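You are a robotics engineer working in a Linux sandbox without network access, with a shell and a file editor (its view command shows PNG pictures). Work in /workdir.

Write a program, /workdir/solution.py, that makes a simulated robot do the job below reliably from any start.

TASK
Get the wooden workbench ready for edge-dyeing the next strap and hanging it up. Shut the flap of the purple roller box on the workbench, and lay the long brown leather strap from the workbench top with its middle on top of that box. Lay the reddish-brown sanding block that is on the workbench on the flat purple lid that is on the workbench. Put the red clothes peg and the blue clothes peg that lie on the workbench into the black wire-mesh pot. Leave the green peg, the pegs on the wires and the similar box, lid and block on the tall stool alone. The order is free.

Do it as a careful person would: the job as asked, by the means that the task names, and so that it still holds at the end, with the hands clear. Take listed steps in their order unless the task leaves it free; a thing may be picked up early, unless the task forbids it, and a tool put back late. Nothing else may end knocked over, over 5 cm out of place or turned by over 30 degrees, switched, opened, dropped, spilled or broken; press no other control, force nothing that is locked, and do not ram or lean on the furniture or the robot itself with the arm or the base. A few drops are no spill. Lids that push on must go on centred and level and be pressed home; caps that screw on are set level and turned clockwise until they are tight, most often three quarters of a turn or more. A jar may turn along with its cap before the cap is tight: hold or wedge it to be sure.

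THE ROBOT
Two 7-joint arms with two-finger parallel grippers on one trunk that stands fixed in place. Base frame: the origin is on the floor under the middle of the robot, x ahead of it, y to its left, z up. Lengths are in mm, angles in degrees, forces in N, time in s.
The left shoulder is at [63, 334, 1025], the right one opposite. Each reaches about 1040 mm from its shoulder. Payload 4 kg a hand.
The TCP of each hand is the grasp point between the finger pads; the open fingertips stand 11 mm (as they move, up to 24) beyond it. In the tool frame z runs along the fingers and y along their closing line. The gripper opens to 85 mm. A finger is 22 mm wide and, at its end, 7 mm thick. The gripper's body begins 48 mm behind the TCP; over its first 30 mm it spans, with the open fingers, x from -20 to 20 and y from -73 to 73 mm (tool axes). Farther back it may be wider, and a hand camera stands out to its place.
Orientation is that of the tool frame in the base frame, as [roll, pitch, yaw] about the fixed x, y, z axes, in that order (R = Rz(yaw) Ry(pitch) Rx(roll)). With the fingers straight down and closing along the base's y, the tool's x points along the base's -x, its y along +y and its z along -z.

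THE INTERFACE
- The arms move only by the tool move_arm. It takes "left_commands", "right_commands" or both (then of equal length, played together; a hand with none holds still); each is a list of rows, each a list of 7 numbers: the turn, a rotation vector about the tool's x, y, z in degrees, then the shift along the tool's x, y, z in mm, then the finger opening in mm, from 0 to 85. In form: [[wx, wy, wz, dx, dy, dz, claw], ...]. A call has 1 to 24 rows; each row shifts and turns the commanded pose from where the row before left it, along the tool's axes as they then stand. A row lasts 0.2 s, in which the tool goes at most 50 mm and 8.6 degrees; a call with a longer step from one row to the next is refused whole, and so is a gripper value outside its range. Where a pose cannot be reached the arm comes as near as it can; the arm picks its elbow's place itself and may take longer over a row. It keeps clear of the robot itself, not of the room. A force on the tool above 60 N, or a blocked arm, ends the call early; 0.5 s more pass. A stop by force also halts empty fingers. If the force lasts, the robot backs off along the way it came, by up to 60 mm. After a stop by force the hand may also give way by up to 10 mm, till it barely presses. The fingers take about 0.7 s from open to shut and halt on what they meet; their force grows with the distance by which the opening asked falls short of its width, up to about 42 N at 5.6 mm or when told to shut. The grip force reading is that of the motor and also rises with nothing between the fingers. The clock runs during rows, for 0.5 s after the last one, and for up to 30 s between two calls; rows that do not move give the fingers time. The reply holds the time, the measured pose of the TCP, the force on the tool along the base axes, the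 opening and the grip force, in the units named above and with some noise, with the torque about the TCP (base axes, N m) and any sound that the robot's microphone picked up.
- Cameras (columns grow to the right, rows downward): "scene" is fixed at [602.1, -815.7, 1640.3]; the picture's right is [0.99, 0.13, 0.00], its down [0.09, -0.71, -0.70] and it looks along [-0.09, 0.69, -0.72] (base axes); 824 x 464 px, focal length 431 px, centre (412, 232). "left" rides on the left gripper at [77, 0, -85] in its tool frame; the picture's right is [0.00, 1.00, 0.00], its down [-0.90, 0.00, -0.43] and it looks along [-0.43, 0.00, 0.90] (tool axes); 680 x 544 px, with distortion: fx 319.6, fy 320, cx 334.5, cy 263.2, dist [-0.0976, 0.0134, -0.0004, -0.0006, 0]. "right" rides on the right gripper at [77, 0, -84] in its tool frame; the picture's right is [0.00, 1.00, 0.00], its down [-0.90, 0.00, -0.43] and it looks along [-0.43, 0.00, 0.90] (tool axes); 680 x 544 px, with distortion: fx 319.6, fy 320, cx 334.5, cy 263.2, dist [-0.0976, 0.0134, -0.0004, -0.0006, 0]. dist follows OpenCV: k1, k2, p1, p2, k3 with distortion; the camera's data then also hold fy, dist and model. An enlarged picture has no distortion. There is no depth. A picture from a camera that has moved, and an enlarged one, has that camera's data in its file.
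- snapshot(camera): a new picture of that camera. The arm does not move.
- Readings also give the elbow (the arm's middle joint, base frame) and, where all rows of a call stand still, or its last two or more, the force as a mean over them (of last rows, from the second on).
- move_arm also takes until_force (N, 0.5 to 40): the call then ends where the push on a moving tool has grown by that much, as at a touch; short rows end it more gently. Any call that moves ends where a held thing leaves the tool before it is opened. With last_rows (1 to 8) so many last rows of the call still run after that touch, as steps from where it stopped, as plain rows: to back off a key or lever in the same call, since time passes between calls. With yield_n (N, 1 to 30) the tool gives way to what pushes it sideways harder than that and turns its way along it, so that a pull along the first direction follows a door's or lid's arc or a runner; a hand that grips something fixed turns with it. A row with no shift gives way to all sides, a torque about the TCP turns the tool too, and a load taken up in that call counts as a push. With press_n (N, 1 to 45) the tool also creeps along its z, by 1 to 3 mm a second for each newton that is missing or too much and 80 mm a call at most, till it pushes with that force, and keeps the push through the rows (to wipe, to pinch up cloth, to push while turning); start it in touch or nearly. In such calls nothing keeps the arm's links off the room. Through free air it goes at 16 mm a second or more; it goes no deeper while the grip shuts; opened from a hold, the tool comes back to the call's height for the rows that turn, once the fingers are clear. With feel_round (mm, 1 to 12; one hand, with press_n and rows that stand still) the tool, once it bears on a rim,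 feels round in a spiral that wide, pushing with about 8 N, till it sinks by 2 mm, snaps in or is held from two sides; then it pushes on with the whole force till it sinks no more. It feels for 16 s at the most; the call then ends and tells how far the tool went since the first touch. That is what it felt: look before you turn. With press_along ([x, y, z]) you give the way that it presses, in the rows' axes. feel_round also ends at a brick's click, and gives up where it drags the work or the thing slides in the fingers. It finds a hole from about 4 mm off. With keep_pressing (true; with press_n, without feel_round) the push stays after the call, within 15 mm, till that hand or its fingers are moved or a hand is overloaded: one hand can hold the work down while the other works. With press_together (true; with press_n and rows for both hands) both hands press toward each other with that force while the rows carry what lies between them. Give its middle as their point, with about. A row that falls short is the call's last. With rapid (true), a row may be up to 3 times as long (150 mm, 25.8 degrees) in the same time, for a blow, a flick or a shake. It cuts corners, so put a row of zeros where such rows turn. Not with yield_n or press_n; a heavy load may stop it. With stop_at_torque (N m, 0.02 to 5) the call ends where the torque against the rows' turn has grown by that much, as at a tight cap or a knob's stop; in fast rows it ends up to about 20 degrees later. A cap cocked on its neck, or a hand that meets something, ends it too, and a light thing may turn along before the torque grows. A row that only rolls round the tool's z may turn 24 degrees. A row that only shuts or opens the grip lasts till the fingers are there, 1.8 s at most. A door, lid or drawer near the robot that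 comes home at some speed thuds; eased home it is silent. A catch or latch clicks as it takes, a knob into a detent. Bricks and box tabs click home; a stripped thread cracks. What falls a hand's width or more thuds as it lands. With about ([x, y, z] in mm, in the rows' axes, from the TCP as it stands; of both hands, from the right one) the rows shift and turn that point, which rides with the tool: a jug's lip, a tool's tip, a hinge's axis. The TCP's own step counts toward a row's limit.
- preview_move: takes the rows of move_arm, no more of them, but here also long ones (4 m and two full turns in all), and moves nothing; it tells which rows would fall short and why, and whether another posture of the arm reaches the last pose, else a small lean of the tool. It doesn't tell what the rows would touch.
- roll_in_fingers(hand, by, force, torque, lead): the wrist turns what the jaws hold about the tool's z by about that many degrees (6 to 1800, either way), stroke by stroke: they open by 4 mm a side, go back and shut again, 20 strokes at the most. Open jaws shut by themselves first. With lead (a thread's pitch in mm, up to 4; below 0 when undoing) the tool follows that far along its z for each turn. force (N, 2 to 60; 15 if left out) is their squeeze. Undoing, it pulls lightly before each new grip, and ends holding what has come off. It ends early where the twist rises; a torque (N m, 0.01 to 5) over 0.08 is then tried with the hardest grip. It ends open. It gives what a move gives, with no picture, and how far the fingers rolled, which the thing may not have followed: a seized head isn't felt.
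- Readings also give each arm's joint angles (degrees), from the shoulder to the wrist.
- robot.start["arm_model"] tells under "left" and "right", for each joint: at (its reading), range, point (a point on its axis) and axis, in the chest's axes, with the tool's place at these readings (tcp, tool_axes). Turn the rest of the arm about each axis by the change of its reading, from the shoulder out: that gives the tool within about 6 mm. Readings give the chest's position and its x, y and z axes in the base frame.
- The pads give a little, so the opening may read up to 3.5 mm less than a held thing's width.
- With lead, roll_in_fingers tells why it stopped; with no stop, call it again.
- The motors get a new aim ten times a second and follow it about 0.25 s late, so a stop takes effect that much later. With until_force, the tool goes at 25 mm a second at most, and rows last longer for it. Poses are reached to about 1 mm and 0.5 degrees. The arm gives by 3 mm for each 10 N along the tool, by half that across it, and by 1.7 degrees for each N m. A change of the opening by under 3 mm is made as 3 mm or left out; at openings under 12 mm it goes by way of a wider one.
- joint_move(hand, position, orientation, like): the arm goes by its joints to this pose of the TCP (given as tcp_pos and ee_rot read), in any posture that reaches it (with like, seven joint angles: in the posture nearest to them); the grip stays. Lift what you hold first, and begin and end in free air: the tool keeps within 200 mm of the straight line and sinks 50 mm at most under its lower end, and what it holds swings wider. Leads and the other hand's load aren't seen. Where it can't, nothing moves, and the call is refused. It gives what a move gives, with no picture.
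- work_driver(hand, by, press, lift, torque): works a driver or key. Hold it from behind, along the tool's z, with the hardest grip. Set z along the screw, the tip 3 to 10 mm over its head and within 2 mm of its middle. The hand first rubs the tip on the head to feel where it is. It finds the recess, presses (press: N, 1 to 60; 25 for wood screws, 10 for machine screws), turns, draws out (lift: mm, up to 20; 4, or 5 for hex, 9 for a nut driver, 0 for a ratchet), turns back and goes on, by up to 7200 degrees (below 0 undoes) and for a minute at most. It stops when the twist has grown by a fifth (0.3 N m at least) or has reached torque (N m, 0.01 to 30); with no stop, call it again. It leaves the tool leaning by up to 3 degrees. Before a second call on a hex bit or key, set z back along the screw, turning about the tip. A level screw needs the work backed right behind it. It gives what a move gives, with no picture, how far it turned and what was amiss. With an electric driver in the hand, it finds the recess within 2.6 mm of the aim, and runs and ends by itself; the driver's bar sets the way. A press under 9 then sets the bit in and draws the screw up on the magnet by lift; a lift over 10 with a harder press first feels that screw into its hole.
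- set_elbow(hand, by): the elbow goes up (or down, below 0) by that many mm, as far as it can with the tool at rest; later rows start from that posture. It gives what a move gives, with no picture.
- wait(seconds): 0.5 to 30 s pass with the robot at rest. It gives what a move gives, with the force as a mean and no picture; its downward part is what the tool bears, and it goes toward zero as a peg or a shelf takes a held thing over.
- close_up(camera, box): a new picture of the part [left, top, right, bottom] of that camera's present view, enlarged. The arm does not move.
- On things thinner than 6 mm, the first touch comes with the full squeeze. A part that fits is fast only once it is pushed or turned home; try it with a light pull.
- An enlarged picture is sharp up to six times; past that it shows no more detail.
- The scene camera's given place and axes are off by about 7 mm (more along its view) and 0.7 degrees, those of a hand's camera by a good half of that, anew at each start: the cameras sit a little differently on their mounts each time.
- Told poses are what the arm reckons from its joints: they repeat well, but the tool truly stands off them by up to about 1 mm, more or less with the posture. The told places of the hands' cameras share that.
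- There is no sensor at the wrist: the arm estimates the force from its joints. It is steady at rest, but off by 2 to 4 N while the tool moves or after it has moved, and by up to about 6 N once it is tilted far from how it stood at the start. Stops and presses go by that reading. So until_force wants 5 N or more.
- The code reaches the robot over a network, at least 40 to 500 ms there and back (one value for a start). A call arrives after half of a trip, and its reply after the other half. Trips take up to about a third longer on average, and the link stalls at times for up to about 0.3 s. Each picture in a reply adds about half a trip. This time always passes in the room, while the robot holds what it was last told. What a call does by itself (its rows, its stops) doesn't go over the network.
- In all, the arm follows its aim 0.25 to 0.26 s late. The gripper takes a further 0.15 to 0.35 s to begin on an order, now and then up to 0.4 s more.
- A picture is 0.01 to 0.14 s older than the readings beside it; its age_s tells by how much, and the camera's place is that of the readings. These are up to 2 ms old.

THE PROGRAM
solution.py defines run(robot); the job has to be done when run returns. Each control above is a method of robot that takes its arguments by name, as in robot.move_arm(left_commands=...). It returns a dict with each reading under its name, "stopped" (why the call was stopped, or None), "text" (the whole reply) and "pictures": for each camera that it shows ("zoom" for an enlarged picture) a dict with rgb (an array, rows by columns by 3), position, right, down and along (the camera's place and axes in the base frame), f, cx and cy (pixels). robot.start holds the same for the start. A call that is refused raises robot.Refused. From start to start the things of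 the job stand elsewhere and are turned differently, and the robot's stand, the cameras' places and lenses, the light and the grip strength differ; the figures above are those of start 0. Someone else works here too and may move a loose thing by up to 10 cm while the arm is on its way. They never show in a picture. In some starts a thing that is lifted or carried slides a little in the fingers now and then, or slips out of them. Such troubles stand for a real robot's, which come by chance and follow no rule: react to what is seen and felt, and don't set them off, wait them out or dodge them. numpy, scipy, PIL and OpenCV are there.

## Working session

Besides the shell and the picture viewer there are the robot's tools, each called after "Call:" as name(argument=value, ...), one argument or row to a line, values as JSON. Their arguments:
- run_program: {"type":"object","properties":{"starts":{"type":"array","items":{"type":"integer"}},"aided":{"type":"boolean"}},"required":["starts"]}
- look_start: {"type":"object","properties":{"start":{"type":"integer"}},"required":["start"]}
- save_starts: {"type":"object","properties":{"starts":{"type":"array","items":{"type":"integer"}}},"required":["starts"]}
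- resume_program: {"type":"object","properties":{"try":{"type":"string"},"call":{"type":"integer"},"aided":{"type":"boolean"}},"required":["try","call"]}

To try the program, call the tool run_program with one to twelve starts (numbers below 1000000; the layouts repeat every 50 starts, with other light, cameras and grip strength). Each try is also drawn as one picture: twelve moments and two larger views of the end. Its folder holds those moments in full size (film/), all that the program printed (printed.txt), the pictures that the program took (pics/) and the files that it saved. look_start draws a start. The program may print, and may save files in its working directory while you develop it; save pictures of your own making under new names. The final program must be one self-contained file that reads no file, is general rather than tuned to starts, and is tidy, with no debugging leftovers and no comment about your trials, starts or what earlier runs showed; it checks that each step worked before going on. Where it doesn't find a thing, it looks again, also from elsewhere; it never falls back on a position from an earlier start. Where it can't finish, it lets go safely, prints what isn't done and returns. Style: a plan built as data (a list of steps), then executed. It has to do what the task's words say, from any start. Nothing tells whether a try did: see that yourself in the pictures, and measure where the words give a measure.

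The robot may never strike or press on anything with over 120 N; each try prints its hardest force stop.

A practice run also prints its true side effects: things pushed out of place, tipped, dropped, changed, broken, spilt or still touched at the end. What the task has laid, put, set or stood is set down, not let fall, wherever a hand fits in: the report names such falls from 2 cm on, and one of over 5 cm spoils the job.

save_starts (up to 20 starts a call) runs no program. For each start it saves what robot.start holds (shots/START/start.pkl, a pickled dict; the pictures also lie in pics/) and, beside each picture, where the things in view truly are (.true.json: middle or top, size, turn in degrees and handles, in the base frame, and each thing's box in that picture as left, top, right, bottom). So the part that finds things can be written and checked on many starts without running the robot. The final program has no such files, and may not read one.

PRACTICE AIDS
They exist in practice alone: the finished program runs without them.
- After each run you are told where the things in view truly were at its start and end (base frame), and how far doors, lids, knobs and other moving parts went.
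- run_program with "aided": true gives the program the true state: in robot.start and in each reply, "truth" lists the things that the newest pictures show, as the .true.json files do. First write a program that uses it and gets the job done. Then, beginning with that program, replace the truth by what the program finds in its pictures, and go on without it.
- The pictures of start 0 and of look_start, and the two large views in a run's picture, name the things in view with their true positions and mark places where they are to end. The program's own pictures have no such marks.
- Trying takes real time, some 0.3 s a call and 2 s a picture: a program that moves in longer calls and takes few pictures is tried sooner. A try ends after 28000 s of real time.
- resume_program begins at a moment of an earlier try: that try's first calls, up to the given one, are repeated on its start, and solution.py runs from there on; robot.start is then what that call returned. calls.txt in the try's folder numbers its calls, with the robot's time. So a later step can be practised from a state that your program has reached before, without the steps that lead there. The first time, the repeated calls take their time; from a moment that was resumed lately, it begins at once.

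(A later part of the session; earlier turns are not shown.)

View /workdir/pics/a.png

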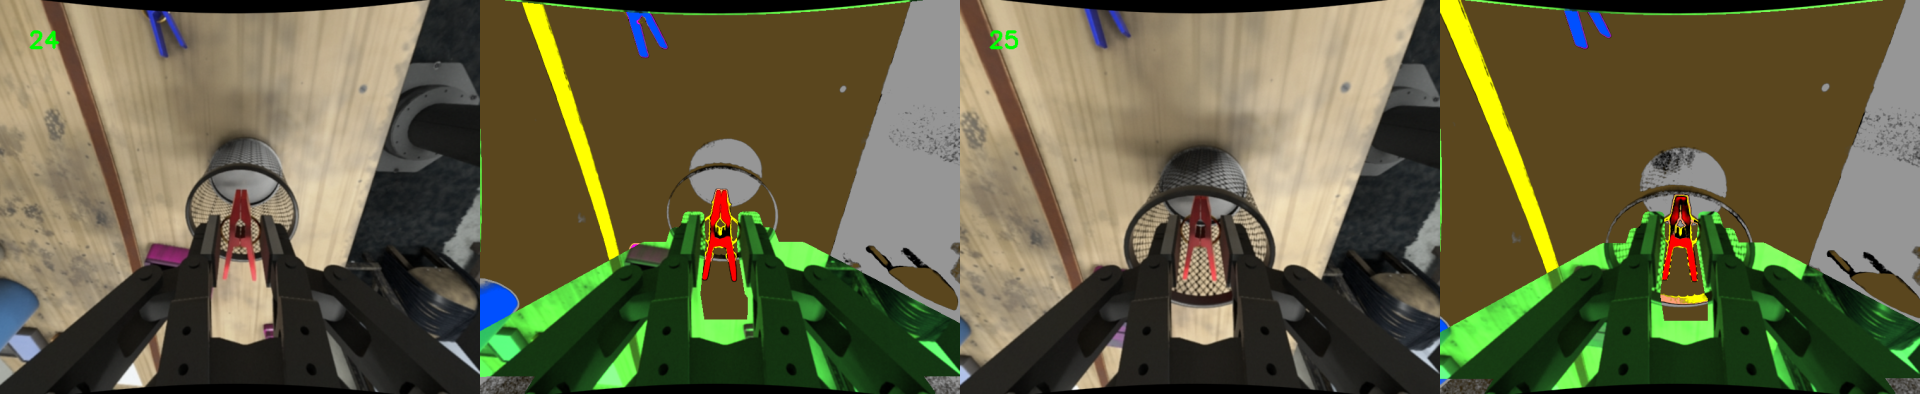

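```bash
cd /workdir; cat parts/10_head.py parts/20_arms.py
```

```text
"""Ready the workbench: shut the roller box, pegs into the pot, block on the lid, strap across the box.

Lengths are in mm, angles in degrees, forces in N.
A hand's pose is [x, y, z, yaw, pitch, roll]: the middle of the shut fingertips, the heading of the
tool's x, the lean of the fingers toward that heading, and their lean to the left of it.
A thing's place is [x, y, yaw] on the bench.
"""
import copy
import itertools
from dataclasses import dataclass, replace
from functools import partial

import cv2
import numpy as np
from scipy import ndimage
from scipy.spatial.transform import Rotation

HANDS = ("left", "right")
UP = np.array([0.0, 0.0, 1.0])

TIP = 24.0              # shut fingertips beyond the TCP
OPEN = 85.0
TRAVEL = 140.0          # fingertips over the bench on their way, above all that stands in the work area


class Trouble(Exception):
    """An attempt at a step did not work out."""


# ---------------------------------------------------------------- geometry

def heading(angle):
    a = np.radians(angle)
    return np.stack([np.cos(a), np.sin(a)], -1)


def bearing(vector):
    return np.degrees(np.arctan2(vector[..., 1], vector[..., 0]))


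def wrap(angle, period=360.0):
    return (angle + period / 2) % period - period / 2


def norm(vector):
    return np.linalg.norm(vector, axis=-1)


def turned(points, angle):
    c, s = np.cos(np.radians(angle)), np.sin(np.radians(angle))
    return np.stack([c * points[..., 0] - s * points[..., 1], s * points[..., 0] + c * points[..., 1]], -1)


def to_bench(place, points):
    return place[..., :2] + turned(np.asarray(points, float), place[..., 2])


def to_thing(place, points):
    return turned(points[..., :2] - place[:2], -place[2])


def at_height(points, z):
    return np.concatenate([points, np.broadcast_to(z, points.shape[:-1])[..., None]], -1)


def grid(*axes):
    return np.array(list(itertools.product(*axes)), float)


def tool_axes(pose):
    angles = np.stack([180 + pose[..., 5], -pose[..., 4], pose[..., 3]], -1)
    return Rotation.from_euler("xyz", angles.reshape(-1, 3), degrees=True).as_matrix().reshape(*pose.shape[:-1], 3, 3)


def lifted(pose, by):
    return pose + [0, 0, by, 0, 0, 0]


def tip_shortfall(opening):
    """How far the fingertips stand behind their shut place at this opening."""
    link = 57.15
    return link - np.sqrt(link ** 2 - (opening / 2 - 6) ** 2)


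def fingertip_corners(opening):
    half = opening / 2
    return grid([-11, 11], [-half - 7, -half, half, half + 7], [-tip_shortfall(opening)])


def lowest_corner(pose, opening):
    """Height of the lowest fingertip corner over the pose's point."""
    return (tool_axes(pose)[..., 2, :] @ fingertip_corners(opening).T).min(-1)


def hand_points(opening):
    """Points on the outside of the hand, in tool axes from the pose's point."""
    half, short = opening / 2, tip_shortfall(opening)
    knuckle = 63 + 10 * opening / OPEN
    profile = [(11, half + 7, short), (11, half + 13, short + 15), (12, half + 17, short + 28),
               (14, half + 32, short + 43), (14, (half + 32 + knuckle) / 2, short / 2 + 62),
               (14, knuckle, 82), (14, knuckle - 3, 100), (20, half + 10, short + 45), (20, 25, 75)]
    fingers = [grid([-x, 0, x], [-y, y], [-back]) for x, y, back in profile]
    rings = [at_height(radius * heading(np.arange(0, 360, 30)), -back)
             for radius, back in ((40, 100), (45, 130), (48, 170), (48, 240), (50, 330))]
    fittings = [grid([55, 80, 108], [-24, 0, 24], [-95, -145]), grid([-62], [-22, 22], [-105, -150]),
                grid([90], [-45, 0, 45], [-190, -230])]
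    return np.concatenate([fingertip_corners(opening)] + fingers + rings + fittings)


def hand_at(poses, opening):
    return poses[..., None, :3] + hand_points(opening) @ tool_axes(poses).swapaxes(-1, -2)

# ---------------------------------------------------------------- arms

class Arms:
    """Moves the hands through poses and keeps the latest readings."""

    STRETCH_MARGIN = 7.0
    WRIST_TURN = 130.0
    PLAIN_POSTURE = [0, 20, 0, 75, 0, 70, 0]        # elbow up, no joint wound up

    def __init__(self, robot):
        self.robot = robot
        self.reading, self.clicks, self.slipped = robot.start, 0, set()
        self.pose, self.opening, self.shoulder, self.span, self.wrist = {}, {}, {}, {}, {}
        for hand in HANDS:
            model = robot.start["arm_model"][hand]
            joints = np.array(model["point"]) + robot.start["chest position"]
            self.shoulder[hand] = np.append(joints[0, :2], joints[1, 2])
            self.span[hand] = norm(joints[3] - joints[1]) + norm(joints[5] - joints[3]) - self.STRETCH_MARGIN
            self.wrist[hand] = norm(np.subtract(model["tcp"], model["point"][5])) + TIP
            self.opening[hand] = OPEN
            wound = model["axis"][6][2] * model["at"][6]
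            self.pose[hand] = self.measured(hand, near_yaw=wound)

    def measured(self, hand, near_yaw=None):
        roll, pitch, yaw = self.reading[hand + "_ee_rot"]
        near_yaw = self.pose[hand][3] if near_yaw is None else near_yaw
        pose = np.array([*self.reading[hand + "_tcp_pos"], near_yaw + wrap(yaw - near_yaw), -pitch, wrap(roll - 180)])
        pose[:3] += TIP * tool_axes(pose)[:, 2]
        return pose

    def width(self, hand):
        return self.reading[hand + "_grip_width"]

    def note(self, reading):
        self.reading = reading
        self.clicks += any(line.startswith("heard") and "click" in line for line in reading["text"].splitlines())
        if self.stopped_by_slip():
            self.slipped |= {hand for hand in HANDS if hand + " hand" in reading["stopped"]}

    def stopped_by_slip(self):
        return "left the tool" in (self.reading["stopped"] or "")

    def spare_reach(self, hand, pose):
        """How much farther the arm could stretch; negative where the pose is out of reach."""
        arm = pose[..., :3] - self.wrist[hand] * tool_axes(pose)[..., 2] - self.shoulder[hand]
        wound_up = np.abs(pose[..., 3] - bearing(arm)) > self.WRIST_TURN
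        return np.where(wound_up, -1e3, self.span[hand] - norm(arm))

    def within_reach(self, hand, pose):
        """The pose, with the fingers leaning away from the shoulder as far as the arm's length demands."""
        away = heading(bearing(pose[:2] - self.shoulder[hand][:2]) - pose[3])
        options = pose + np.arange(0, 50, 0.5)[:, None] * [0, 0, 0, 0, *away]
        return options[np.argmax(self.spare_reach(hand, options) >= -1)]

    def move(self, targets, step=40.0, opening=None, **options):
        """Goes straight to {hand: pose}; tells whether the whole way was gone without a stop."""
        count = 1
        for hand, target in targets.items():
            way = target - self.pose[hand]
            count = max(count, np.ceil(norm(way[:3]) / step), np.ceil(norm(way[3:]) / 7.0))
            if opening is not None:
                self.opening[hand] = opening
        shares = np.arange(1, count + 1) / count
        return self.follow({hand: self.pose[hand] + shares[:, None] * (target - self.pose[hand])
                            for hand, target in targets.items()}, **options)

    def follow(self, paths, **options):
        """Goes through {hand: poses}, a pose a row; tells whether the whole way was gone without a stop."""
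        paths = {hand: [self.within_reach(hand, pose) for pose in path] for hand, path in paths.items()}
        return all(self.play({hand: path[i:i + 24] for hand, path in paths.items()}, **options)
                   for i in range(0, max(map(len, paths.values())), 24))

    def play(self, paths, **options):
        commands = {}
        for hand, path in paths.items():
            poses = np.array([self.pose[hand], *path])
            axes = tool_axes(poses)
            shifts = np.einsum("nij,ni->nj", axes[:-1], np.diff(poses[:, :3] - TIP * axes[:, :, 2], axis=0))
            turns = Rotation.from_matrix(axes[:-1].transpose(0, 2, 1) @ axes[1:]).as_rotvec(degrees=True)
            commands[hand + "_commands"] = np.c_[turns, shifts, np.full(len(path), self.opening[hand])].tolist()
        self.note(self.robot.move_arm(**commands, **options))
        for hand, path in paths.items():
            self.pose[hand] = path[-1]
            error = self.measured(hand) - path[-1]
            if self.reading["stopped"] or norm(error[:3]) > 2.5 or norm(error[3:]) > 1.5:
                self.pose[hand] = path[-1] + error
        return not self.reading["stopped"]

    def go(self, targets, **options):
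        """A move through free air, which has to arrive."""
        for _ in range(3):
            if not self.move(targets, **options) and not self.stopped_by_slip():
                raise Trouble("a move was stopped: " + self.reading["stopped"])
            if all(norm((self.pose[h] - self.within_reach(h, t))[:3]) < 1 for h, t in targets.items()):
                return
        if any(norm((self.pose[h] - t)[:3]) > 8 for h, t in targets.items()):
            raise Trouble("a hand did not get to its place")

    def feel(self, hand, target, force=6.0):
        """Goes gently toward the target; tells whether the hand touched something on the way."""
        return not self.move({hand: target}, step=4.0, until_force=force)

    def grip(self, hands, opening):
        for hand in hands:
            self.opening[hand] = opening
        self.play({hand: [self.pose[hand]] * 3 for hand in hands})

    def press(self, hand, force, openings):
        """Pushes straight down with this force while the fingers go through these openings."""
        commands = {hand + "_commands": [[0.0] * 6 + [opening] for opening in openings]}
        down = -tool_axes(self.pose[hand])[2]
        self.note(self.robot.move_arm(**commands, press_n=force, press_along=down.tolist()))
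        self.opening[hand], self.pose[hand] = openings[-1], self.measured(hand)

    def settle(self):
        self.note(self.robot.wait(seconds=0.5))

    def unwind(self, hand, pose):
        """Takes an arm whose joints are wound up to this pose in the plain posture."""
        if abs(np.subtract(self.reading[hand + "_joint angles"], self.PLAIN_POSTURE)).max() > 70:
            tcp = pose[:3] - TIP * tool_axes(pose)[:, 2]
            self.note(self.robot.joint_move(hand=hand, position=tcp.tolist(), like=self.PLAIN_POSTURE,
                                            orientation=[float(180 + pose[5]), float(-pose[4]), float(pose[3])]))
            self.pose[hand] = self.measured(hand, near_yaw=pose[3])
```

```bash
cd /workdir; cat parts/30_views.py parts/35_things.py
```

```text
# ---------------------------------------------------------------- pictures

CELL = 2.0                                  # side of a cell in a map of the bench
MAP_ORIGIN = np.array([250.0, -1000.0])
MAP_SHAPE = (450, 1000)
MAP_POINTS = MAP_ORIGIN + CELL * np.stack(np.indices(MAP_SHAPE), -1)


def ramp(value, zero, one):
    return np.clip((value - zero) / (one - zero), 0, 1)


def map_value(cells, points):
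    index = np.clip(np.round((points - MAP_ORIGIN) / CELL).astype(int), 0, np.subtract(MAP_SHAPE, 1))
    return cells[index[..., 0], index[..., 1]]


def disc(radius):
    return cv2.getStructuringElement(cv2.MORPH_ELLIPSE, (2 * int(radius) + 1,) * 2)


def fill_hull(image, pixels, value):
    cv2.fillConvexPoly(image, cv2.convexHull(np.round(pixels * 16).astype(np.int32)), value, shift=4)


class View:
    """A hand camera's picture, freed of distortion, with its pixels sorted by colour."""

    BORDER = 40

    def __init__(self, picture, pose, opening, mount_error):
        self.pose = pose
        self.eye = picture["position"] + tool_axes(pose) @ mount_error
        self.axes = np.array([picture["right"], picture["down"], picture["along"]], float)
        lens = np.array([[picture["f"], 0, picture["cx"]], [0, picture["fy"], picture["cy"]], [0, 0, 1]])
        self.lens = lens + [[0, 0, self.BORDER], [0, 0, self.BORDER], [0, 0, 0]]
        rows, columns = picture["rgb"].shape[:2]
        self.size = (columns + 2 * self.BORDER, rows + 2 * self.BORDER)
        u, v = cv2.initUndistortRectifyMap(lens, np.array(picture["dist"]), None, self.lens, self.size, cv2.CV_32F)
        self.rgb = cv2.remap(picture["rgb"].astype(np.float32), u, v, cv2.INTER_LINEAR)
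        framed = (u > 2) & (u < columns - 3) & (v > 2) & (v < rows - 3)
        self.seen = (framed & ~self.own_fingers(opening)).astype(np.float32)
        self.tones = self.tones_against_wood()
        self.colours = self.sort_colours()

    def project(self, points):
        local = (points - self.eye) @ self.axes.T
        return (local[..., :2] / np.maximum(local[..., 2:], 5.0)) * np.diag(self.lens)[:2] + self.lens[:2, 2]

    def sample(self, image, points):
        pixels = self.project(points)
        return ndimage.map_coordinates(image, [pixels[..., 1], pixels[..., 0]], order=1)

    def flatten(self, image, z):
        """The image as a map of the level plane at height z."""
        plane = np.array([[0, CELL, 0], [CELL, 0, 0], [*MAP_ORIGIN, z] - self.eye]).T
        return cv2.warpPerspective(image, self.lens @ self.axes @ plane, MAP_SHAPE[::-1],
                                   flags=cv2.INTER_LINEAR | cv2.WARP_INVERSE_MAP)

    def as_if_at(self, pose):
        """The same picture as if taken with the hand at another pose: right for whatever rides in the hand."""
        turn = tool_axes(pose) @ tool_axes(self.pose).T
        view = copy.copy(self)
        view.pose, view.eye, view.axes = pose, pose[:3] + turn @ (self.eye - self.pose[:3]), self.axes @ turn.T
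        return view

    def without(self, pixels):
        """The same view with the hull of these pixels blanked out."""
        mask = np.ones_like(self.seen)
        fill_hull(mask, pixels, 0)
        mask = cv2.erode(mask, disc(10))
        view = copy.copy(self)
        view.seen, view.colours = self.seen * mask, {name: share * mask for name, share in self.colours.items()}
        return view

    def own_fingers(self, opening):
        half, short = opening / 2, tip_shortfall(opening)
        pad = grid([-11, 11], [half, half + 8], [-short, -short - 38])
        joint = np.r_[grid([-12, 12], [half + 4, half + 13], [-short - 18, -short - 45]), pad[1::2]]
        links = np.r_[grid([-18, 19], [half + 2, half + 22], [-short - 38]), grid([14], [half + 34], [-short - 46]),
                      grid([20], [5, 75], [-84])]
        body = grid([-20, 19], [-45, 45], [-72, -90])
        mask = np.zeros(self.size[::-1], np.uint8)
        for part, side in itertools.product((pad, joint, links, body), (-1, 1)):
            fill_hull(mask, self.project(self.pose[:3] + (part * [1, side, 1]) @ tool_axes(self.pose).T), 1)
        return cv2.dilate(mask, disc(6)) > 0

    def mount_error(self):
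        """How the camera sits off its told place, from where the shut fingertips show against the bare bench."""
        axes = tool_axes(self.pose)
        tips = self.project(self.pose[:3] + grid([-11, 11], [-7, 7], [0, -30]) @ axes.T)
        edge = self.pose[:3] + axes @ [11, 0, 0]
        corner = np.round(self.project(edge)).astype(int) - [30, 14]
        pattern = np.ones((26, 61), np.uint8)
        fill_hull(pattern, tips - corner, 0)
        window = self.tones[corner[1] - 25:corner[1] + 51, corner[0] - 25:corner[0] + 86, 2]
        matches = cv2.matchTemplate(np.maximum(window, -1.0), pattern.astype(np.float32), cv2.TM_CCOEFF_NORMED)
        _, best, _, at = cv2.minMaxLoc(matches)
        if best < 0.75:
            raise Trouble("the fingertips do not stand out against the bench")
        shift = np.subtract(at, 25) / np.diag(self.lens)[:2] * ((edge - self.eye) @ self.axes[2])
        return -shift @ self.axes[:2] @ axes

    def tones_against_wood(self):
        """Redness, blueness and lightness of each pixel, as logarithms, with the bench's wood at zero."""
        r, g, b = cv2.split(np.log(cv2.GaussianBlur(self.rgb, (0, 0), 0.7) + 10))
        tones = np.dstack([r - g, b - g, g])
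        wood = (self.seen > 0) & (abs(r - g - 0.17) < 0.14) & (abs(b - g + 0.29) < 0.21) & (g > 4.3)
        if wood.sum() < 2000:
            raise Trouble("the bench is not in view")
        return tones - np.median(tones[wood], axis=0)

    def sort_colours(self):
        red, blue, light = cv2.split(self.tones)
        colours = {
            "wood": ramp(red, 0.13, 0.07) * ramp(blue, 0.16, 0.09) * ramp(red, -0.13, -0.08) * ramp(light, -1.5, -1.1),
            "grey": ramp(blue, 0.09, 0.16) * ramp(red, 0.02, -0.04) * ramp(blue, 0.48, 0.38),
            "purple": ramp(red, -0.05, 0.02) * ramp(blue - 0.45 * red, 0.2, 0.28),
            "salmon": ramp(red, 0.04, 0.11) * ramp(blue - 0.2 * red, 0.04, 0.09) * ramp(blue - 0.45 * red, 0.26, 0.18),
            "leather": ramp(red, 0.07, 0.14) * ramp(red, 0.55, 0.4) * ramp(blue - 0.2 * red, 0.09, 0.04)
            * ramp(light, -0.15, -0.35),
            "red": ramp(red + 0.5 * light, 0.02, 0.18) * ramp(red, 0.15, 0.35) * ramp(blue - 0.3 * red, 0.3, 0.2),
            "blue": ramp(blue + 0.12 * np.minimum(light, 0), 0.26, 0.4) * ramp(red - 0.05 * blue, 0.0, -0.07),
        }
        return {name: share * self.seen for name, share in colours.items()}


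# ---------------------------------------------------------------- the things

def drum(radius, zs):
    return np.concatenate([at_height(radius * heading(np.arange(0, 360, 15)), z) for z in zs])


def prism(outline, height):
    return np.concatenate([at_height(np.array(outline, float), z) for z in (0.0, height)])


@dataclass(eq=False)
class Part:
    """A convex piece of a thing: the colours that speak for it, and those that don't speak against it."""
    corners: np.ndarray
    shows: tuple = ()
    allows: tuple = ()


@dataclass(eq=False)
class Kind:
    """A thing's looks (later parts cover earlier ones) and its bulk as (middle, half sizes, rounding, height)."""
    colour: str
    height: float
    symmetry: float
    parts: tuple
    bulk: tuple


HINGE = np.array([-53.0, 8.0, 31.0])        # middle of the flap's hinge, in the box's axes
FLAP_LENGTH, FLAP_WIDTH, FLAP_OPEN = 58.0, 74.0, 115.0
POT_RADIUS = 41.0
STRAP_LENGTH, STRAP_WIDTH = 880.0, 19.0


def roller_box(angle):
    reach, rise = FLAP_LENGTH * heading(angle)
    flap = HINGE + [[k * reach, side * FLAP_WIDTH / 2, k * rise + 2] for k in (0, 1) for side in (-1, 1)]
    parts = (Part(grid([-55, 54], [-44, 46], [0, 31]), ("purple",), ("grey", "leather")),
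             Part(grid([-50, 49], [-41, 38], [31]), ("grey",), ("leather",)),
             Part(flap, ("purple",), ("grey", "leather")))
    bulk = [((0, 0), (56, 46), 0, 34)]
    if angle > 0:
        bulk.append((HINGE[:2] + [reach / 2, 0], (abs(reach) / 2 + 2, FLAP_WIDTH / 2), 0, HINGE[2] + rise + 2))
    return Kind("purple", 32.0, 360.0, parts, tuple(bulk))


def clothes_peg(shows, allows):
    levers = [[(31, 0), (31, 3 * s), (12, 6.5 * s), (-2, 7 * s), (-2, 0)] for s in (-1, 1)]
    levers += [[(-2, 3 * s), (-2, 7 * s), (-31, 11.5 * s), (-31, 8 * s)] for s in (-1, 1)]
    return Kind(shows[0], 13.0, 360.0, tuple(Part(prism(lever, 12.0), shows, allows) for lever in levers),
                (((0, 0), (31, 13), 0, 13),))


OPEN_BOX, SHUT_BOX = roller_box(FLAP_OPEN), roller_box(0.0)
LID = Kind("purple", 20.0, 180.0, (Part(grid([-59, 59], [-49, 49], [0, 19]), ("purple", "salmon"), ("leather",)),),
           (((0, 0), (59, 49), 0, 20),))
BLOCK = Kind("salmon", 17.0, 180.0, (Part(grid([-57.5, 57.5], [-27, 27], [0, 17]), ("salmon",), ("grey",)),),
             (((0, 0), (57.5, 27), 0, 17),))
POT = Kind("grey", 98.0, 0.0, (Part(drum(POT_RADIUS + 0.5, [96, 98]), ("grey",), ("purple", "leather")),
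                               Part(drum(POT_RADIUS - 2.5, [97])),
                               Part(drum(POT_RADIUS, [0, 6]), ("grey", "red", "salmon", "blue"), ("purple", "leather"))),
           (((0, 0), (0, 0), POT_RADIUS + 1, 99),))
RED_PEG, BLUE_PEG = clothes_peg(("red", "salmon"), ("leather",)), clothes_peg(("blue",), ("purple",))


class Matcher:
    """Lays a kind's outline over some views and tells how well it fits at a place."""

    def __init__(self, kind, views, floor):
        self.kind, self.floor = kind, floor
        self.corners = np.concatenate([part.corners for part in kind.parts])
        self.splits = np.cumsum([len(part.corners) for part in kind.parts])[:-1]
        self.evidence = {view: [self.weigh(view, part) for part in kind.parts] for view in views}

    @staticmethod
    def weigh(view, part):
        if not part.shows:
            return None
        shown = np.minimum(sum(view.colours[name] for name in part.shows), 1)
        allowed = np.minimum(shown + sum(view.colours[name] for name in part.allows), 1)
        return shown + allowed - view.seen

    def points(self, place):
        return at_height(to_bench(place, self.corners[:, :2]), self.floor + self.corners[:, 2])

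    def share_seen(self, view, place):
        return view.sample(view.seen, self.points(place)).mean()

    def paint(self, view, place, margin=0):
        """The window of the view that holds the thing, and there the number of the part in each pixel."""
        pixels = view.project(self.points(place))
        low = np.clip(pixels.min(0) - margin, 0, np.subtract(view.size, 1)).astype(int)
        high = np.clip(pixels.max(0) + margin + 2, low + 1, view.size).astype(int)
        labels = np.zeros((high - low)[::-1], np.uint8)
        for number, outline in enumerate(np.split(pixels - low, self.splits), 1):
            fill_hull(labels, outline, number if self.kind.parts[number - 1].shows else 0)
        return np.s_[low[1]:high[1], low[0]:high[0]], labels

    def score(self, views, place):
        total = 0.0
        for view in views:
            window, labels = self.paint(view, place)
            for number, evidence in enumerate(self.evidence[view], 1):
                if evidence is not None:
                    total += evidence[window][labels == number].sum()
        return total

    def quality(self, view, place):
        """Near 1 where the outline is filled with the right colours and the kind's own colour ends there."""
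        margin = 3 + int(10 * view.lens[0, 0] / norm(view.eye - at_height(place[:2], self.floor)))
        window, labels = self.paint(view, place, margin)
        fringe = (cv2.dilate(labels, disc(margin)) > 0) & (cv2.dilate(labels, disc(2)) == 0)
        seen, own = view.seen[window], view.colours[self.kind.colour][window]
        return self.score([view], place) / (seen[labels > 0].sum() + 1) - own[fringe].sum() / (seen[fringe].sum() + 1)

    def climb(self, views, place):
        moves = np.r_[np.eye(3), -np.eye(3)][[0, 1, 3, 4] if self.kind.symmetry == 0 else slice(None)]
        best = self.score(views, place)
        for stride in (8, 4, 2, 1, 0.5):
            for _ in range(6):
                before = best
                for move in stride * moves:
                    trial = place + [*turned(move[:2], place[2]), move[2]]
                    score = self.score(views, trial)
                    if score > best:
                        best, place = score, trial
                if best == before:
                    break
        return place

    def fit(self, guess, any_turn=False):
        """The best place near a guess, with its quality."""
        views = [view for view in self.evidence if self.share_seen(view, guess) > 0.4]
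        if not views:
            return guess, -1.0
        starts = [guess]
        if any_turn and self.kind.symmetry:
            turns = [guess + [0, 0, angle] for angle in np.arange(0, self.kind.symmetry, 15)]
            scores = np.array([self.score(views, place) for place in turns])
            peaks = np.flatnonzero((scores >= np.roll(scores, 1)) & (scores >= np.roll(scores, -1)))
            starts = [turns[i] for i in sorted(peaks, key=lambda i: -scores[i])[:4]]
        place = max((self.climb(views, start) for start in starts), key=lambda p: self.score(views, p))
        return place, np.mean(sorted(self.quality(view, place) for view in views)[(len(views) - 1) // 2:])

    def search(self, allowed):
        """The best place among the patches of the kind's colour in the allowed cells, with its quality."""
        body = self.kind.parts[-1 if self.kind is POT else 0].corners
        shares = mosaic(self.evidence, self.kind.colour, self.floor + body[:, 2].max())
        radius = norm(body[:, :2]).max()
        patches = cv2.GaussianBlur(shares * allowed, (0, 0), 0.7 * radius / CELL)
        found = [(np.zeros(3), -1.0)]
        for _ in range(5):
            cell = np.unravel_index(np.argmax(patches), MAP_SHAPE)
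            if patches[cell] < 0.04:
                break
            place, quality = self.fit(np.append(MAP_POINTS[cell], 0.0), any_turn=True)
            if map_value(allowed, place[:2]):
                found.append((place, quality))
            cv2.circle(patches, (int(cell[1]), int(cell[0])), int(1.6 * radius / CELL), 0, -1)
        return max(found, key=lambda result: result[1])


def mosaic(views, colour, z):
    """For each cell of the level plane at z, the share of the views that see this colour there."""
    shares = sum(view.flatten(view.colours[colour], z) for view in views)
    return shares / np.maximum(sum(view.flatten(view.seen, z) for view in views), 0.5)


def measure_height(pairs):
    """Height of the level plane on which the wood's grain agrees between the two views of each pair."""
    def grain(view, z):
        light = view.flatten(view.tones[..., 2], z)
        wood = cv2.erode(view.flatten(view.colours["wood"], z), disc(5))
        return np.clip(cv2.GaussianBlur(light, (0, 0), 1) - cv2.GaussianBlur(light, (0, 0), 4), -0.05, 0.05) * wood

    def agreement(z):
        return sum(float((grain(a, z) * grain(b, z)).sum()) for a, b in pairs)

    rough = max(np.arange(700.0, 920.0, 4.0), key=agreement)
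    return max(rough + np.arange(-3, 3.1, 0.5), key=agreement)


def find_top(views, z):
    """The cells of the bench top: the largest stretch of wood that all views agree on, with its gaps filled."""
    top = (mosaic(views, "wood", z) > 0.7).astype(np.uint8)
    top = cv2.morphologyEx(top, cv2.MORPH_OPEN, np.ones((9, 9)))
    labels, count = ndimage.label(top)
    if count == 0:
        raise Trouble("the bench is not in view")
    top = (labels == np.argmax(np.bincount(labels[top > 0]))).astype(np.uint8)
    for operation in (cv2.MORPH_CLOSE, cv2.MORPH_OPEN):
        top = cv2.morphologyEx(top, operation, np.ones((121, 121)), borderValue=0)
    return top > 0


def trace_strap(views, z, allowed):
    """The centre line of what shows of the strap, from right to left, a point every few millimetres."""
    band = ((mosaic(views, "leather", z) > 0.45) & allowed).astype(np.uint8)
    points = MAP_POINTS[cv2.morphologyEx(band, cv2.MORPH_OPEN, np.ones((3, 3))) > 0]
    if len(points) < 300:
        return None

    def densest(values, span):
        values = np.sort(values)
        counts = np.searchsorted(values, values + span) - np.arange(len(values))
        return counts.max(), values[counts.argmax()] + span / 2

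    angle = max(np.arange(0.0, 180.0), key=lambda a: densest(turned(points, -a)[:, 1], 1.6 * STRAP_WIDTH)[0])
    along, across = turned(points, -angle).T
    inside = abs(across - densest(across, 1.6 * STRAP_WIDTH)[1]) < STRAP_WIDTH
    for _ in range(4):
        curve = np.polynomial.Polynomial.fit(along[inside], across[inside], 1 + int(np.ptp(along[inside]) / 220))
        inside = abs(across - curve(along)) < 0.75 * STRAP_WIDTH
        inside &= abs(along - densest(along[inside], STRAP_LENGTH + 20)[1]) <= STRAP_LENGTH / 2 + 10
    stations = np.arange(along[inside].min(), along[inside].max() + 1, CELL)
    return turned(np.c_[stations, curve(stations)], angle) if len(stations) > 50 else None
```

```bash
cd /workdir; cat parts/40_bench.py parts/50_worker.py
```

```text
# ---------------------------------------------------------------- what is where

PEGS = {"red peg": RED_PEG, "blue peg": BLUE_PEG}
FAIR_MATCH, GOOD_MATCH = 0.2, 0.45
MAY_LIE_ON = {"block": ("lid", "box"), **{name: ("lid", "box", "block") for name in PEGS}}


@dataclass
class Thing:
    kind: Kind
    place: np.ndarray
    floor: float

    @property
    def top(self):
        return self.floor + self.kind.height

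    def gap(self, points):
        """Distance of points from the thing, below zero inside; points without a height are seen from above."""
        local = to_thing(self.place, points)
        gaps = []
        for middle, half, rounding, height in self.kind.bulk:
            out = abs(local - middle) - half
            gap = norm(np.maximum(out, 0)) + np.minimum(out.max(-1), 0) - rounding
            gaps.append(gap if points.shape[-1] == 2 else np.maximum(gap, points[..., 2] - self.floor - height))
        return np.min(gaps, axis=0)


@dataclass
class Strap:
    """The part of the strap's centre line that shows, with each point's distance from the strap's middle."""
    line: np.ndarray
    offsets: np.ndarray

    def at(self, offset):
        return np.stack([np.interp(offset, self.offsets, self.line[:, axis]) for axis in (0, 1)], -1)

    def square(self, offset):
        """The heading across the strap, away from the robot."""
        return bearing(self.at(offset + 25) - self.at(offset - 25)) - 90


class Bench:
    """The bench top and the latest known places of the things on it."""

    TOOL_ROW = 55.0         # the bench's other gear begins about this far behind the strap

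    def __init__(self, views, height):
        self.height = height
        top = find_top(views, height)
        self.inset = CELL * (ndimage.distance_transform_edt(top) - ndimage.distance_transform_edt(~top))
        self.back = None
        self.things, self.potted, self.strap, self.strap_on_box = {}, set(), None, False

    def work_area(self):
        return (self.inset > 0) & (MAP_POINTS[..., 0] < (self.back or np.inf))

    def free_of(self, names):
        cells = self.work_area()
        for name in self.things.keys() & set(names):
            cells &= self.things[name].gap(MAP_POINTS) > 5
        return cells

    def support(self, point, names):
        """Height of what lies under a point."""
        under = [self.things[name] for name in names if name in self.things]
        return max([thing.top for thing in under if thing.gap(point) < 0], default=self.height)

    def locate(self, name, kinds, views, cells):
        """Looks for a thing in these cells; gives it with its quality."""
        found = []
        for kind in kinds:
            matcher = Matcher(kind, views, self.height)
            place, quality = matcher.search(cells)
            floor = self.support(place[:2], MAY_LIE_ON.get(name, ()))
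            if floor > self.height:
                matcher = Matcher(kind, views, floor)
                place, quality = matcher.fit(place)
            found.append((Thing(kind, place, floor), quality))
        return max(found, key=lambda result: result[1])

    def take_stock(self, views):
        """Finds everything afresh; gives the names of what it could not find."""
        self.things = {}
        self.find_strap(views)
        if self.back is None and self.strap is not None:
            self.back = self.strap.line[:, 0].mean() + self.TOOL_ROW
        wanted = [("lid", [LID], ()), ("box", [OPEN_BOX, SHUT_BOX], ("lid",)), ("pot", [POT], ("lid", "box")),
                  ("block", [BLOCK], ("pot",))] + [(name, [kind], ("pot", "block")) for name, kind in PEGS.items()]
        for name, kinds, apart_from in wanted:
            if name in PEGS and self.check_pot(views, name):
                continue
            thing, quality = self.locate(name, kinds, views, self.free_of(apart_from))
            if quality > (GOOD_MATCH if name in self.potted else FAIR_MATCH):
                self.things[name] = thing
                self.potted.discard(name)
        self.strap_on_box = self.strap_lies_on_box(views)
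        missing = [name for name, _, _ in wanted if name not in self.things and name not in self.potted]
        return missing + ["strap"] * (self.strap is None)

    def follow(self, views, name, least_seen=0.4):
        """Renews a thing's place from views that should show it; tells whether they do."""
        thing = self.things[name]
        matcher = Matcher(thing.kind, views, thing.floor)
        if max(matcher.share_seen(view, thing.place) for view in views) < least_seen:
            return False
        place, quality = matcher.fit(thing.place)
        moved = thing
        if quality < GOOD_MATCH or norm(place[:2] - thing.place[:2]) > 12:
            others = [other for other in ("lid", "box", "pot") if other != name and name in ("lid", "box", "pot")]
            cells = self.free_of(others) & (norm(MAP_POINTS - thing.place[:2]) < 150)
            elsewhere, other_quality = self.locate(name, [thing.kind], views, cells)
            if other_quality > quality + 0.1:
                moved, place, quality = elsewhere, elsewhere.place, other_quality
        if quality > FAIR_MATCH:
            self.things[name] = Thing(thing.kind, place, moved.floor)
        return quality > FAIR_MATCH

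    def check_pot(self, views, name):
        """Tells whether this peg shows on the pot's floor. It then counts as potted, even if the other covers it."""
        if "pot" not in self.things:
            return False
        inside = self.things["pot"].gap(MAP_POINTS) < -3
        areas = [view.flatten(view.colours[PEGS[name].colour], self.height + 12)[inside].sum() * CELL ** 2
                 for view in views if view.sample(view.seen, at_height(MAP_POINTS[inside], self.height)).mean() > 0.9]
        shows = bool(areas) and np.median(areas) > 60
        if shows:
            self.potted.add(name)
            self.things.pop(name, None)
        return shows

    def find_strap(self, views):
        line = trace_strap(views, self.height + 2, self.work_area())
        self.strap = None
        if line is not None:
            run = np.r_[0, np.cumsum(norm(np.diff(line, axis=0)))]
            hidden = np.where(map_value(self.inset, line[[0, -1]]) < 25, 1.0, 1e-3)
            beyond_right = (STRAP_LENGTH - run[-1]) * hidden[0] / hidden.sum()
            if run[-1] > STRAP_LENGTH / 2:
                self.strap = Strap(line, run + beyond_right - STRAP_LENGTH / 2)

    def strap_lies_on_box(self, views):
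        if self.strap is None or "box" not in self.things:
            return False
        box = self.things["box"]
        leather = mosaic(views, "leather", box.top + 4)[box.gap(MAP_POINTS) < 0].mean()
        return bool(box.gap(self.strap.at(0.0)) < -15 and leather > 0.05)

    def gap(self, points, ignore=()):
        """Distance of points from the nearest thing, the gear at the back included."""
        back = (self.back or np.inf) + np.clip(points[..., 2] - self.height - 60, 0, 40) - points[..., 0]
        return np.min([back] + [thing.gap(points) for name, thing in self.things.items() if name not in ignore], axis=0)

    def clearance(self, poses, opening, ignore=()):
        return self.gap(hand_at(poses, opening), ignore).min(-1)


# ---------------------------------------------------------------- looking, reaching, holding

SIDE = {"left": 1.0, "right": -1.0}
LEANS = grid(np.arange(-15, 34, 3), np.arange(-24, 25, 3))

# Poses of the left hand; the right one takes their mirror image.
READY = [560, 330, 1070, 0, 20, 0]
REST = [430, 540, 1070, 0, 10, 0]
VANTAGES = ([READY, [660, 170, 1070, 0, 22, 0], [660, 400, 1070, 0, 22, 0]],
            [[560, 520, 1050, 0, 15, 0], [720, 300, 1040, 0, 28, 0], [540, 130, 1060, 0, 20, 0]])


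def both(pose, hands=HANDS):
    return {hand: np.array(pose) * [1, SIDE[hand], 1, SIDE[hand], 1, SIDE[hand]] for hand in hands}


def stood_off(pose, back, up):
    """The pose drawn back against its heading, and raised."""
    shift = np.zeros_like(pose)
    shift[..., :2], shift[..., 2] = -back * heading(pose[..., 3]), up
    return pose + shift


def with_leans(options):
    """Every row of options with every lean of the hand: gives the rows' columns, then pitch and roll."""
    return np.c_[np.repeat(options, len(LEANS), axis=0), np.tile(LEANS, (len(options), 1))].T


def crowding(clearance):
    return np.where(clearance < 2, np.inf, 50 * ramp(clearance, 25, 2) ** 2)


@dataclass
class Hold:
    """A thing in a hand: it stands as `thing` says when the hand is at `pose`."""
    name: str
    pose: np.ndarray
    thing: Thing = None

    def in_tool(self, points):
        return (points - self.pose[:3]) @ tool_axes(self.pose)

    def corners(self, pose):
        corners = np.concatenate([part.corners for part in self.thing.kind.parts])
        points = at_height(to_bench(self.thing.place, corners[:, :2]), self.thing.floor + corners[:, 2])
        return pose[..., None, :3] + self.in_tool(points) @ tool_axes(pose).swapaxes(-1, -2)


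class Worker:
    """What all steps share: looking, choosing poses, getting there, and letting go safely."""

    GUARD = 10.0            # a push of this much ends a way down

    def __init__(self, robot):
        self.robot, self.arms = robot, Arms(robot)
        self.mount_error = {hand: np.zeros(3) for hand in HANDS}
        self.bench, self.holds = None, {}

    def view(self, hand):
        picture = self.robot.snapshot(camera=hand)["pictures"][hand]
        return View(picture, self.arms.measured(hand), self.arms.width(hand), self.mount_error[hand])

    def unwind(self):
        for hand, pose in both(READY).items():
            try:
                self.arms.unwind(hand, pose)
            except self.robot.Refused:
                self.arms.move({hand: pose})

    def look_round(self, vantages):
        views = []
        for pose in vantages:
            self.arms.go(both(pose), opening=OPEN)
            views += [self.view(hand) for hand in HANDS]
        return views

    def get_bearings(self):
        """Finds the bench, then tries each hand's camera and the bench's height against the fingertips."""
        self.unwind()
        views = self.look_round(VANTAGES[0])
        self.bench = Bench(views, measure_height(list(zip(views[:2] * 2, views[2:]))))
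        bare = ndimage.distance_transform_edt((mosaic(views, "wood", self.bench.height) > 0.8) & (self.bench.inset > 0))
        heights = [self.try_hand(hand, CELL * bare) for hand in HANDS]
        self.bench.height = np.mean(heights)

    def try_hand(self, hand, room):
        arms, height = self.arms, self.bench.height
        merit = np.minimum(room, 110) - 0.1 * norm(MAP_POINTS - [620, 400 * SIDE[hand]])
        for _ in range(3):
            spot = MAP_POINTS[np.unravel_index(np.argmax(merit), MAP_SHAPE)]
            merit[norm(MAP_POINTS - spot) < 80] = -np.inf
            pose = np.array([*spot, height, 0, 15, 0])
            try:
                self.hover({hand: pose}, opening=0.0, up=70)
                arms.settle()
                self.mount_error[hand] += self.view(hand).mount_error()
                self.hover({hand: pose}, up=20)
                touched = arms.feel(hand, lifted(pose, -12))
                felt = arms.pose[hand][2] + lowest_corner(arms.pose[hand], 0.0)
                if touched and abs(felt - height) < 12:
                    height = felt
                    break
            except Trouble as trouble:
                print(f"trying the {hand} hand: {trouble}")
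        self.park([hand])
        return height

    def survey(self):
        """Finds everything afresh, from further places too if something does not show."""
        self.rise(HANDS)
        self.arms.move(both(READY), opening=OPEN)
        self.unwind()
        views = []
        for vantages in VANTAGES:
            views += self.look_round(vantages)
            missing = self.bench.take_stock(views)
            if not missing:
                return
        if "pot" in self.bench.things and PEGS.keys() & set(missing):
            self.look_into_pot()

    def look_into_pot(self):
        pot = self.bench.things["pot"]
        hand = "left" if pot.place[1] > 0 else "right"
        self.hover({hand: np.array([*pot.place[:2], pot.top, 0, 15, 0])}, back=20, up=60)
        view = self.view(hand)
        self.bench.follow([view], "pot")
        for name in PEGS.keys() - self.bench.things.keys():
            self.bench.check_pot([view], name)

    def watch(self, hand, name):
        """Renews the place of a thing, of its neighbours and of what the hand holds; looks wider if it is gone."""
        here = self.arms.pose[hand]
        for back, pitch in ((None, None), (40, 0), (170, 18), (60, 18)):
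            if back is not None:
                pose = np.array([*self.bench.things[name].place[:2], self.bench.height, here[3], pitch, 0])
                self.hover({hand: pose}, back=back, up=230)
            view = self.see_past_hold(hand, self.view(hand))
            for other in self.bench.things.keys() - {name}:
                self.bench.follow([view], other, least_seen=0.95)
            if self.bench.follow([view], name):
                return
        raise Trouble(f"the {name} is not where it was")

    def see_past_hold(self, hand, view):
        """Renews how the held thing sits in the fingers, and blanks it out of the view."""
        if hand not in self.holds:
            return view
        self.check_grip(hand)
        hold = self.holds[hand]
        place, quality = Matcher(hold.thing.kind, [view.as_if_at(hold.pose)], hold.thing.floor).fit(hold.thing.place)
        if quality > FAIR_MATCH:
            hold.thing.place = place
        return view.without(view.project(hold.corners(view.pose)))

    def has_hold(self, hand):
        """Whether the hand still has its load. The thin strap can lie between fingers that read as shut."""
        return self.arms.width(hand) > 0.8 or (self.holds[hand].name == "strap" and hand not in self.arms.slipped)

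    def check_grip(self, hand):
        if not self.has_hold(hand):
            raise Trouble(f"the {hand} hand does not hold the {self.holds[hand].name}")

    def choose(self, hands, poses, cost, clearance):
        """The hand, and the number of the cheapest pose, that is within reach and keeps clear of things."""
        best = (np.inf, None, None)
        for hand in hands:
            way = poses - self.arms.pose[hand]
            total = cost + 0.03 * abs(way[:, 3]) + 0.01 * norm(way[:, :2]) - 0.04 * SIDE[hand] * poses[:, 1]
            reachable = np.flatnonzero(self.arms.spare_reach(hand, poses) >= 0)
            order = reachable[np.argsort(total[reachable])]
            for i in range(0, len(order), 200):
                batch = order[i:i + 200]
                if total[batch[0]] >= best[0]:
                    break
                full = total[batch] + crowding(clearance(batch))
                best = min(best, (full.min(), hand, batch[full.argmin()]), key=lambda choice: choice[0])
        if best[1] is None:
            raise Trouble("no hand can get there")
        return best[1:]

    def rise(self, hands):
        travel = self.bench.height + TRAVEL
        low = {hand: lifted(self.arms.pose[hand], travel - self.arms.pose[hand][2])
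               for hand in hands if self.arms.pose[hand][2] < travel - 3}
        if low:
            self.arms.go(low, step=25.0)

    def park(self, hands):
        away = [hand for hand in hands if norm(self.arms.pose[hand] - both(REST)[hand]) > 10]
        if away:
            self.rise(away)
            self.arms.go(both(REST, away))

    def hover(self, targets, back=0.0, up=0.0, opening=None, direct=False):
        """Goes to a place off the targets: across at the travel height, unless it is near or direct, and gently down."""
        arms, travel = self.arms, self.bench.height + TRAVEL
        goals = {hand: stood_off(pose, back, up) for hand, pose in targets.items()}
        self.park([hand for hand in HANDS if hand not in goals and hand not in self.holds])
        if not direct and not all(self.is_near(arms.pose[hand], goal) for hand, goal in goals.items()):
            self.rise(goals)
            arms.go({hand: lifted(goal, max(travel - goal[2], 0)) for hand, goal in goals.items()}, opening=opening)
        if any(norm(arms.pose[hand] - arms.within_reach(hand, goal)) > 1 for hand, goal in goals.items()):
            arms.go(goals, step=5.0, opening=opening, until_force=self.GUARD)

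    @staticmethod
    def is_near(pose, other):
        return norm(pose[:2] - other[:2]) < 15 and abs(pose[3] - other[3]) < 16

    def home_in(self, name, plan, stages, opening=None, hands=HANDS):
        """Closes in on a planned pose by stages of (back, up), looking at the thing and planning anew at each."""
        hand, pose = plan(hands)
        for _ in range(5):
            for number, (back, up) in enumerate(stages):
                self.hover({hand: pose}, back, up, opening, direct=number > 0)
                looked_from = self.arms.pose[hand]
                self.watch(hand, name)
                before, (hand, pose) = pose, plan([hand])
                if not (self.is_near(before, pose) and self.is_near(looked_from, self.arms.pose[hand])):
                    break
            else:
                return hand, pose
        raise Trouble(f"the {name} does not stay in its place")

    def let_go(self):
        """Sets down whatever the hands still hold, and brings them up."""
        arms = self.arms
        self.holds = {hand: hold for hand, hold in self.holds.items() if self.has_hold(hand)}
        if self.holds:
            self.rise([hand for hand in HANDS if hand not in self.holds])
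            targets = {hand: self.bare_spot(hand, hold) for hand, hold in self.holds.items()}
            if not all(self.is_near(arms.pose[hand], pose) for hand, pose in targets.items()):
                self.rise(targets)
                arms.move({hand: lifted(pose, TRAVEL) for hand, pose in targets.items()})
            arms.move(targets, step=5.0, until_force=self.GUARD)
            arms.grip(list(targets), min(OPEN, max(map(arms.width, targets)) + 25))
            self.holds = {}
        self.rise(HANDS)

    def bare_spot(self, hand, hold):
        """A pose near the hand at which it can set its load on the bench; a hanging strap is drawn out straight."""
        here = self.arms.pose[hand]
        shifts = grid(np.arange(-200, 201, 20), np.arange(-200, 201, 20))
        poses = here + np.c_[shifts, np.zeros((len(shifts), 4))]
        poses[:, 2] = hold.pose[2] - (hold.thing.floor - self.bench.height if hold.thing else -5)
        hanging = here[2] - poses[0, 2] if hold.name == "strap" and len(self.holds) == 1 else 0.0
        cost = norm(shifts - 0.7 * hanging * (hanging > 80) * SIDE[hand] * heading(here[3] + 90))
        cost += 1e3 * (map_value(self.bench.inset, poses[:, :2]) < 50)
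        cost += 1e3 * (self.arms.spare_reach(hand, poses) < -30)
        cost += 1e3 * ramp(self.bench.clearance(poses, OPEN if hold.thing else 30.0), 20 if hold.thing else 8, 0)
        return poses[np.argmin(cost)]
```

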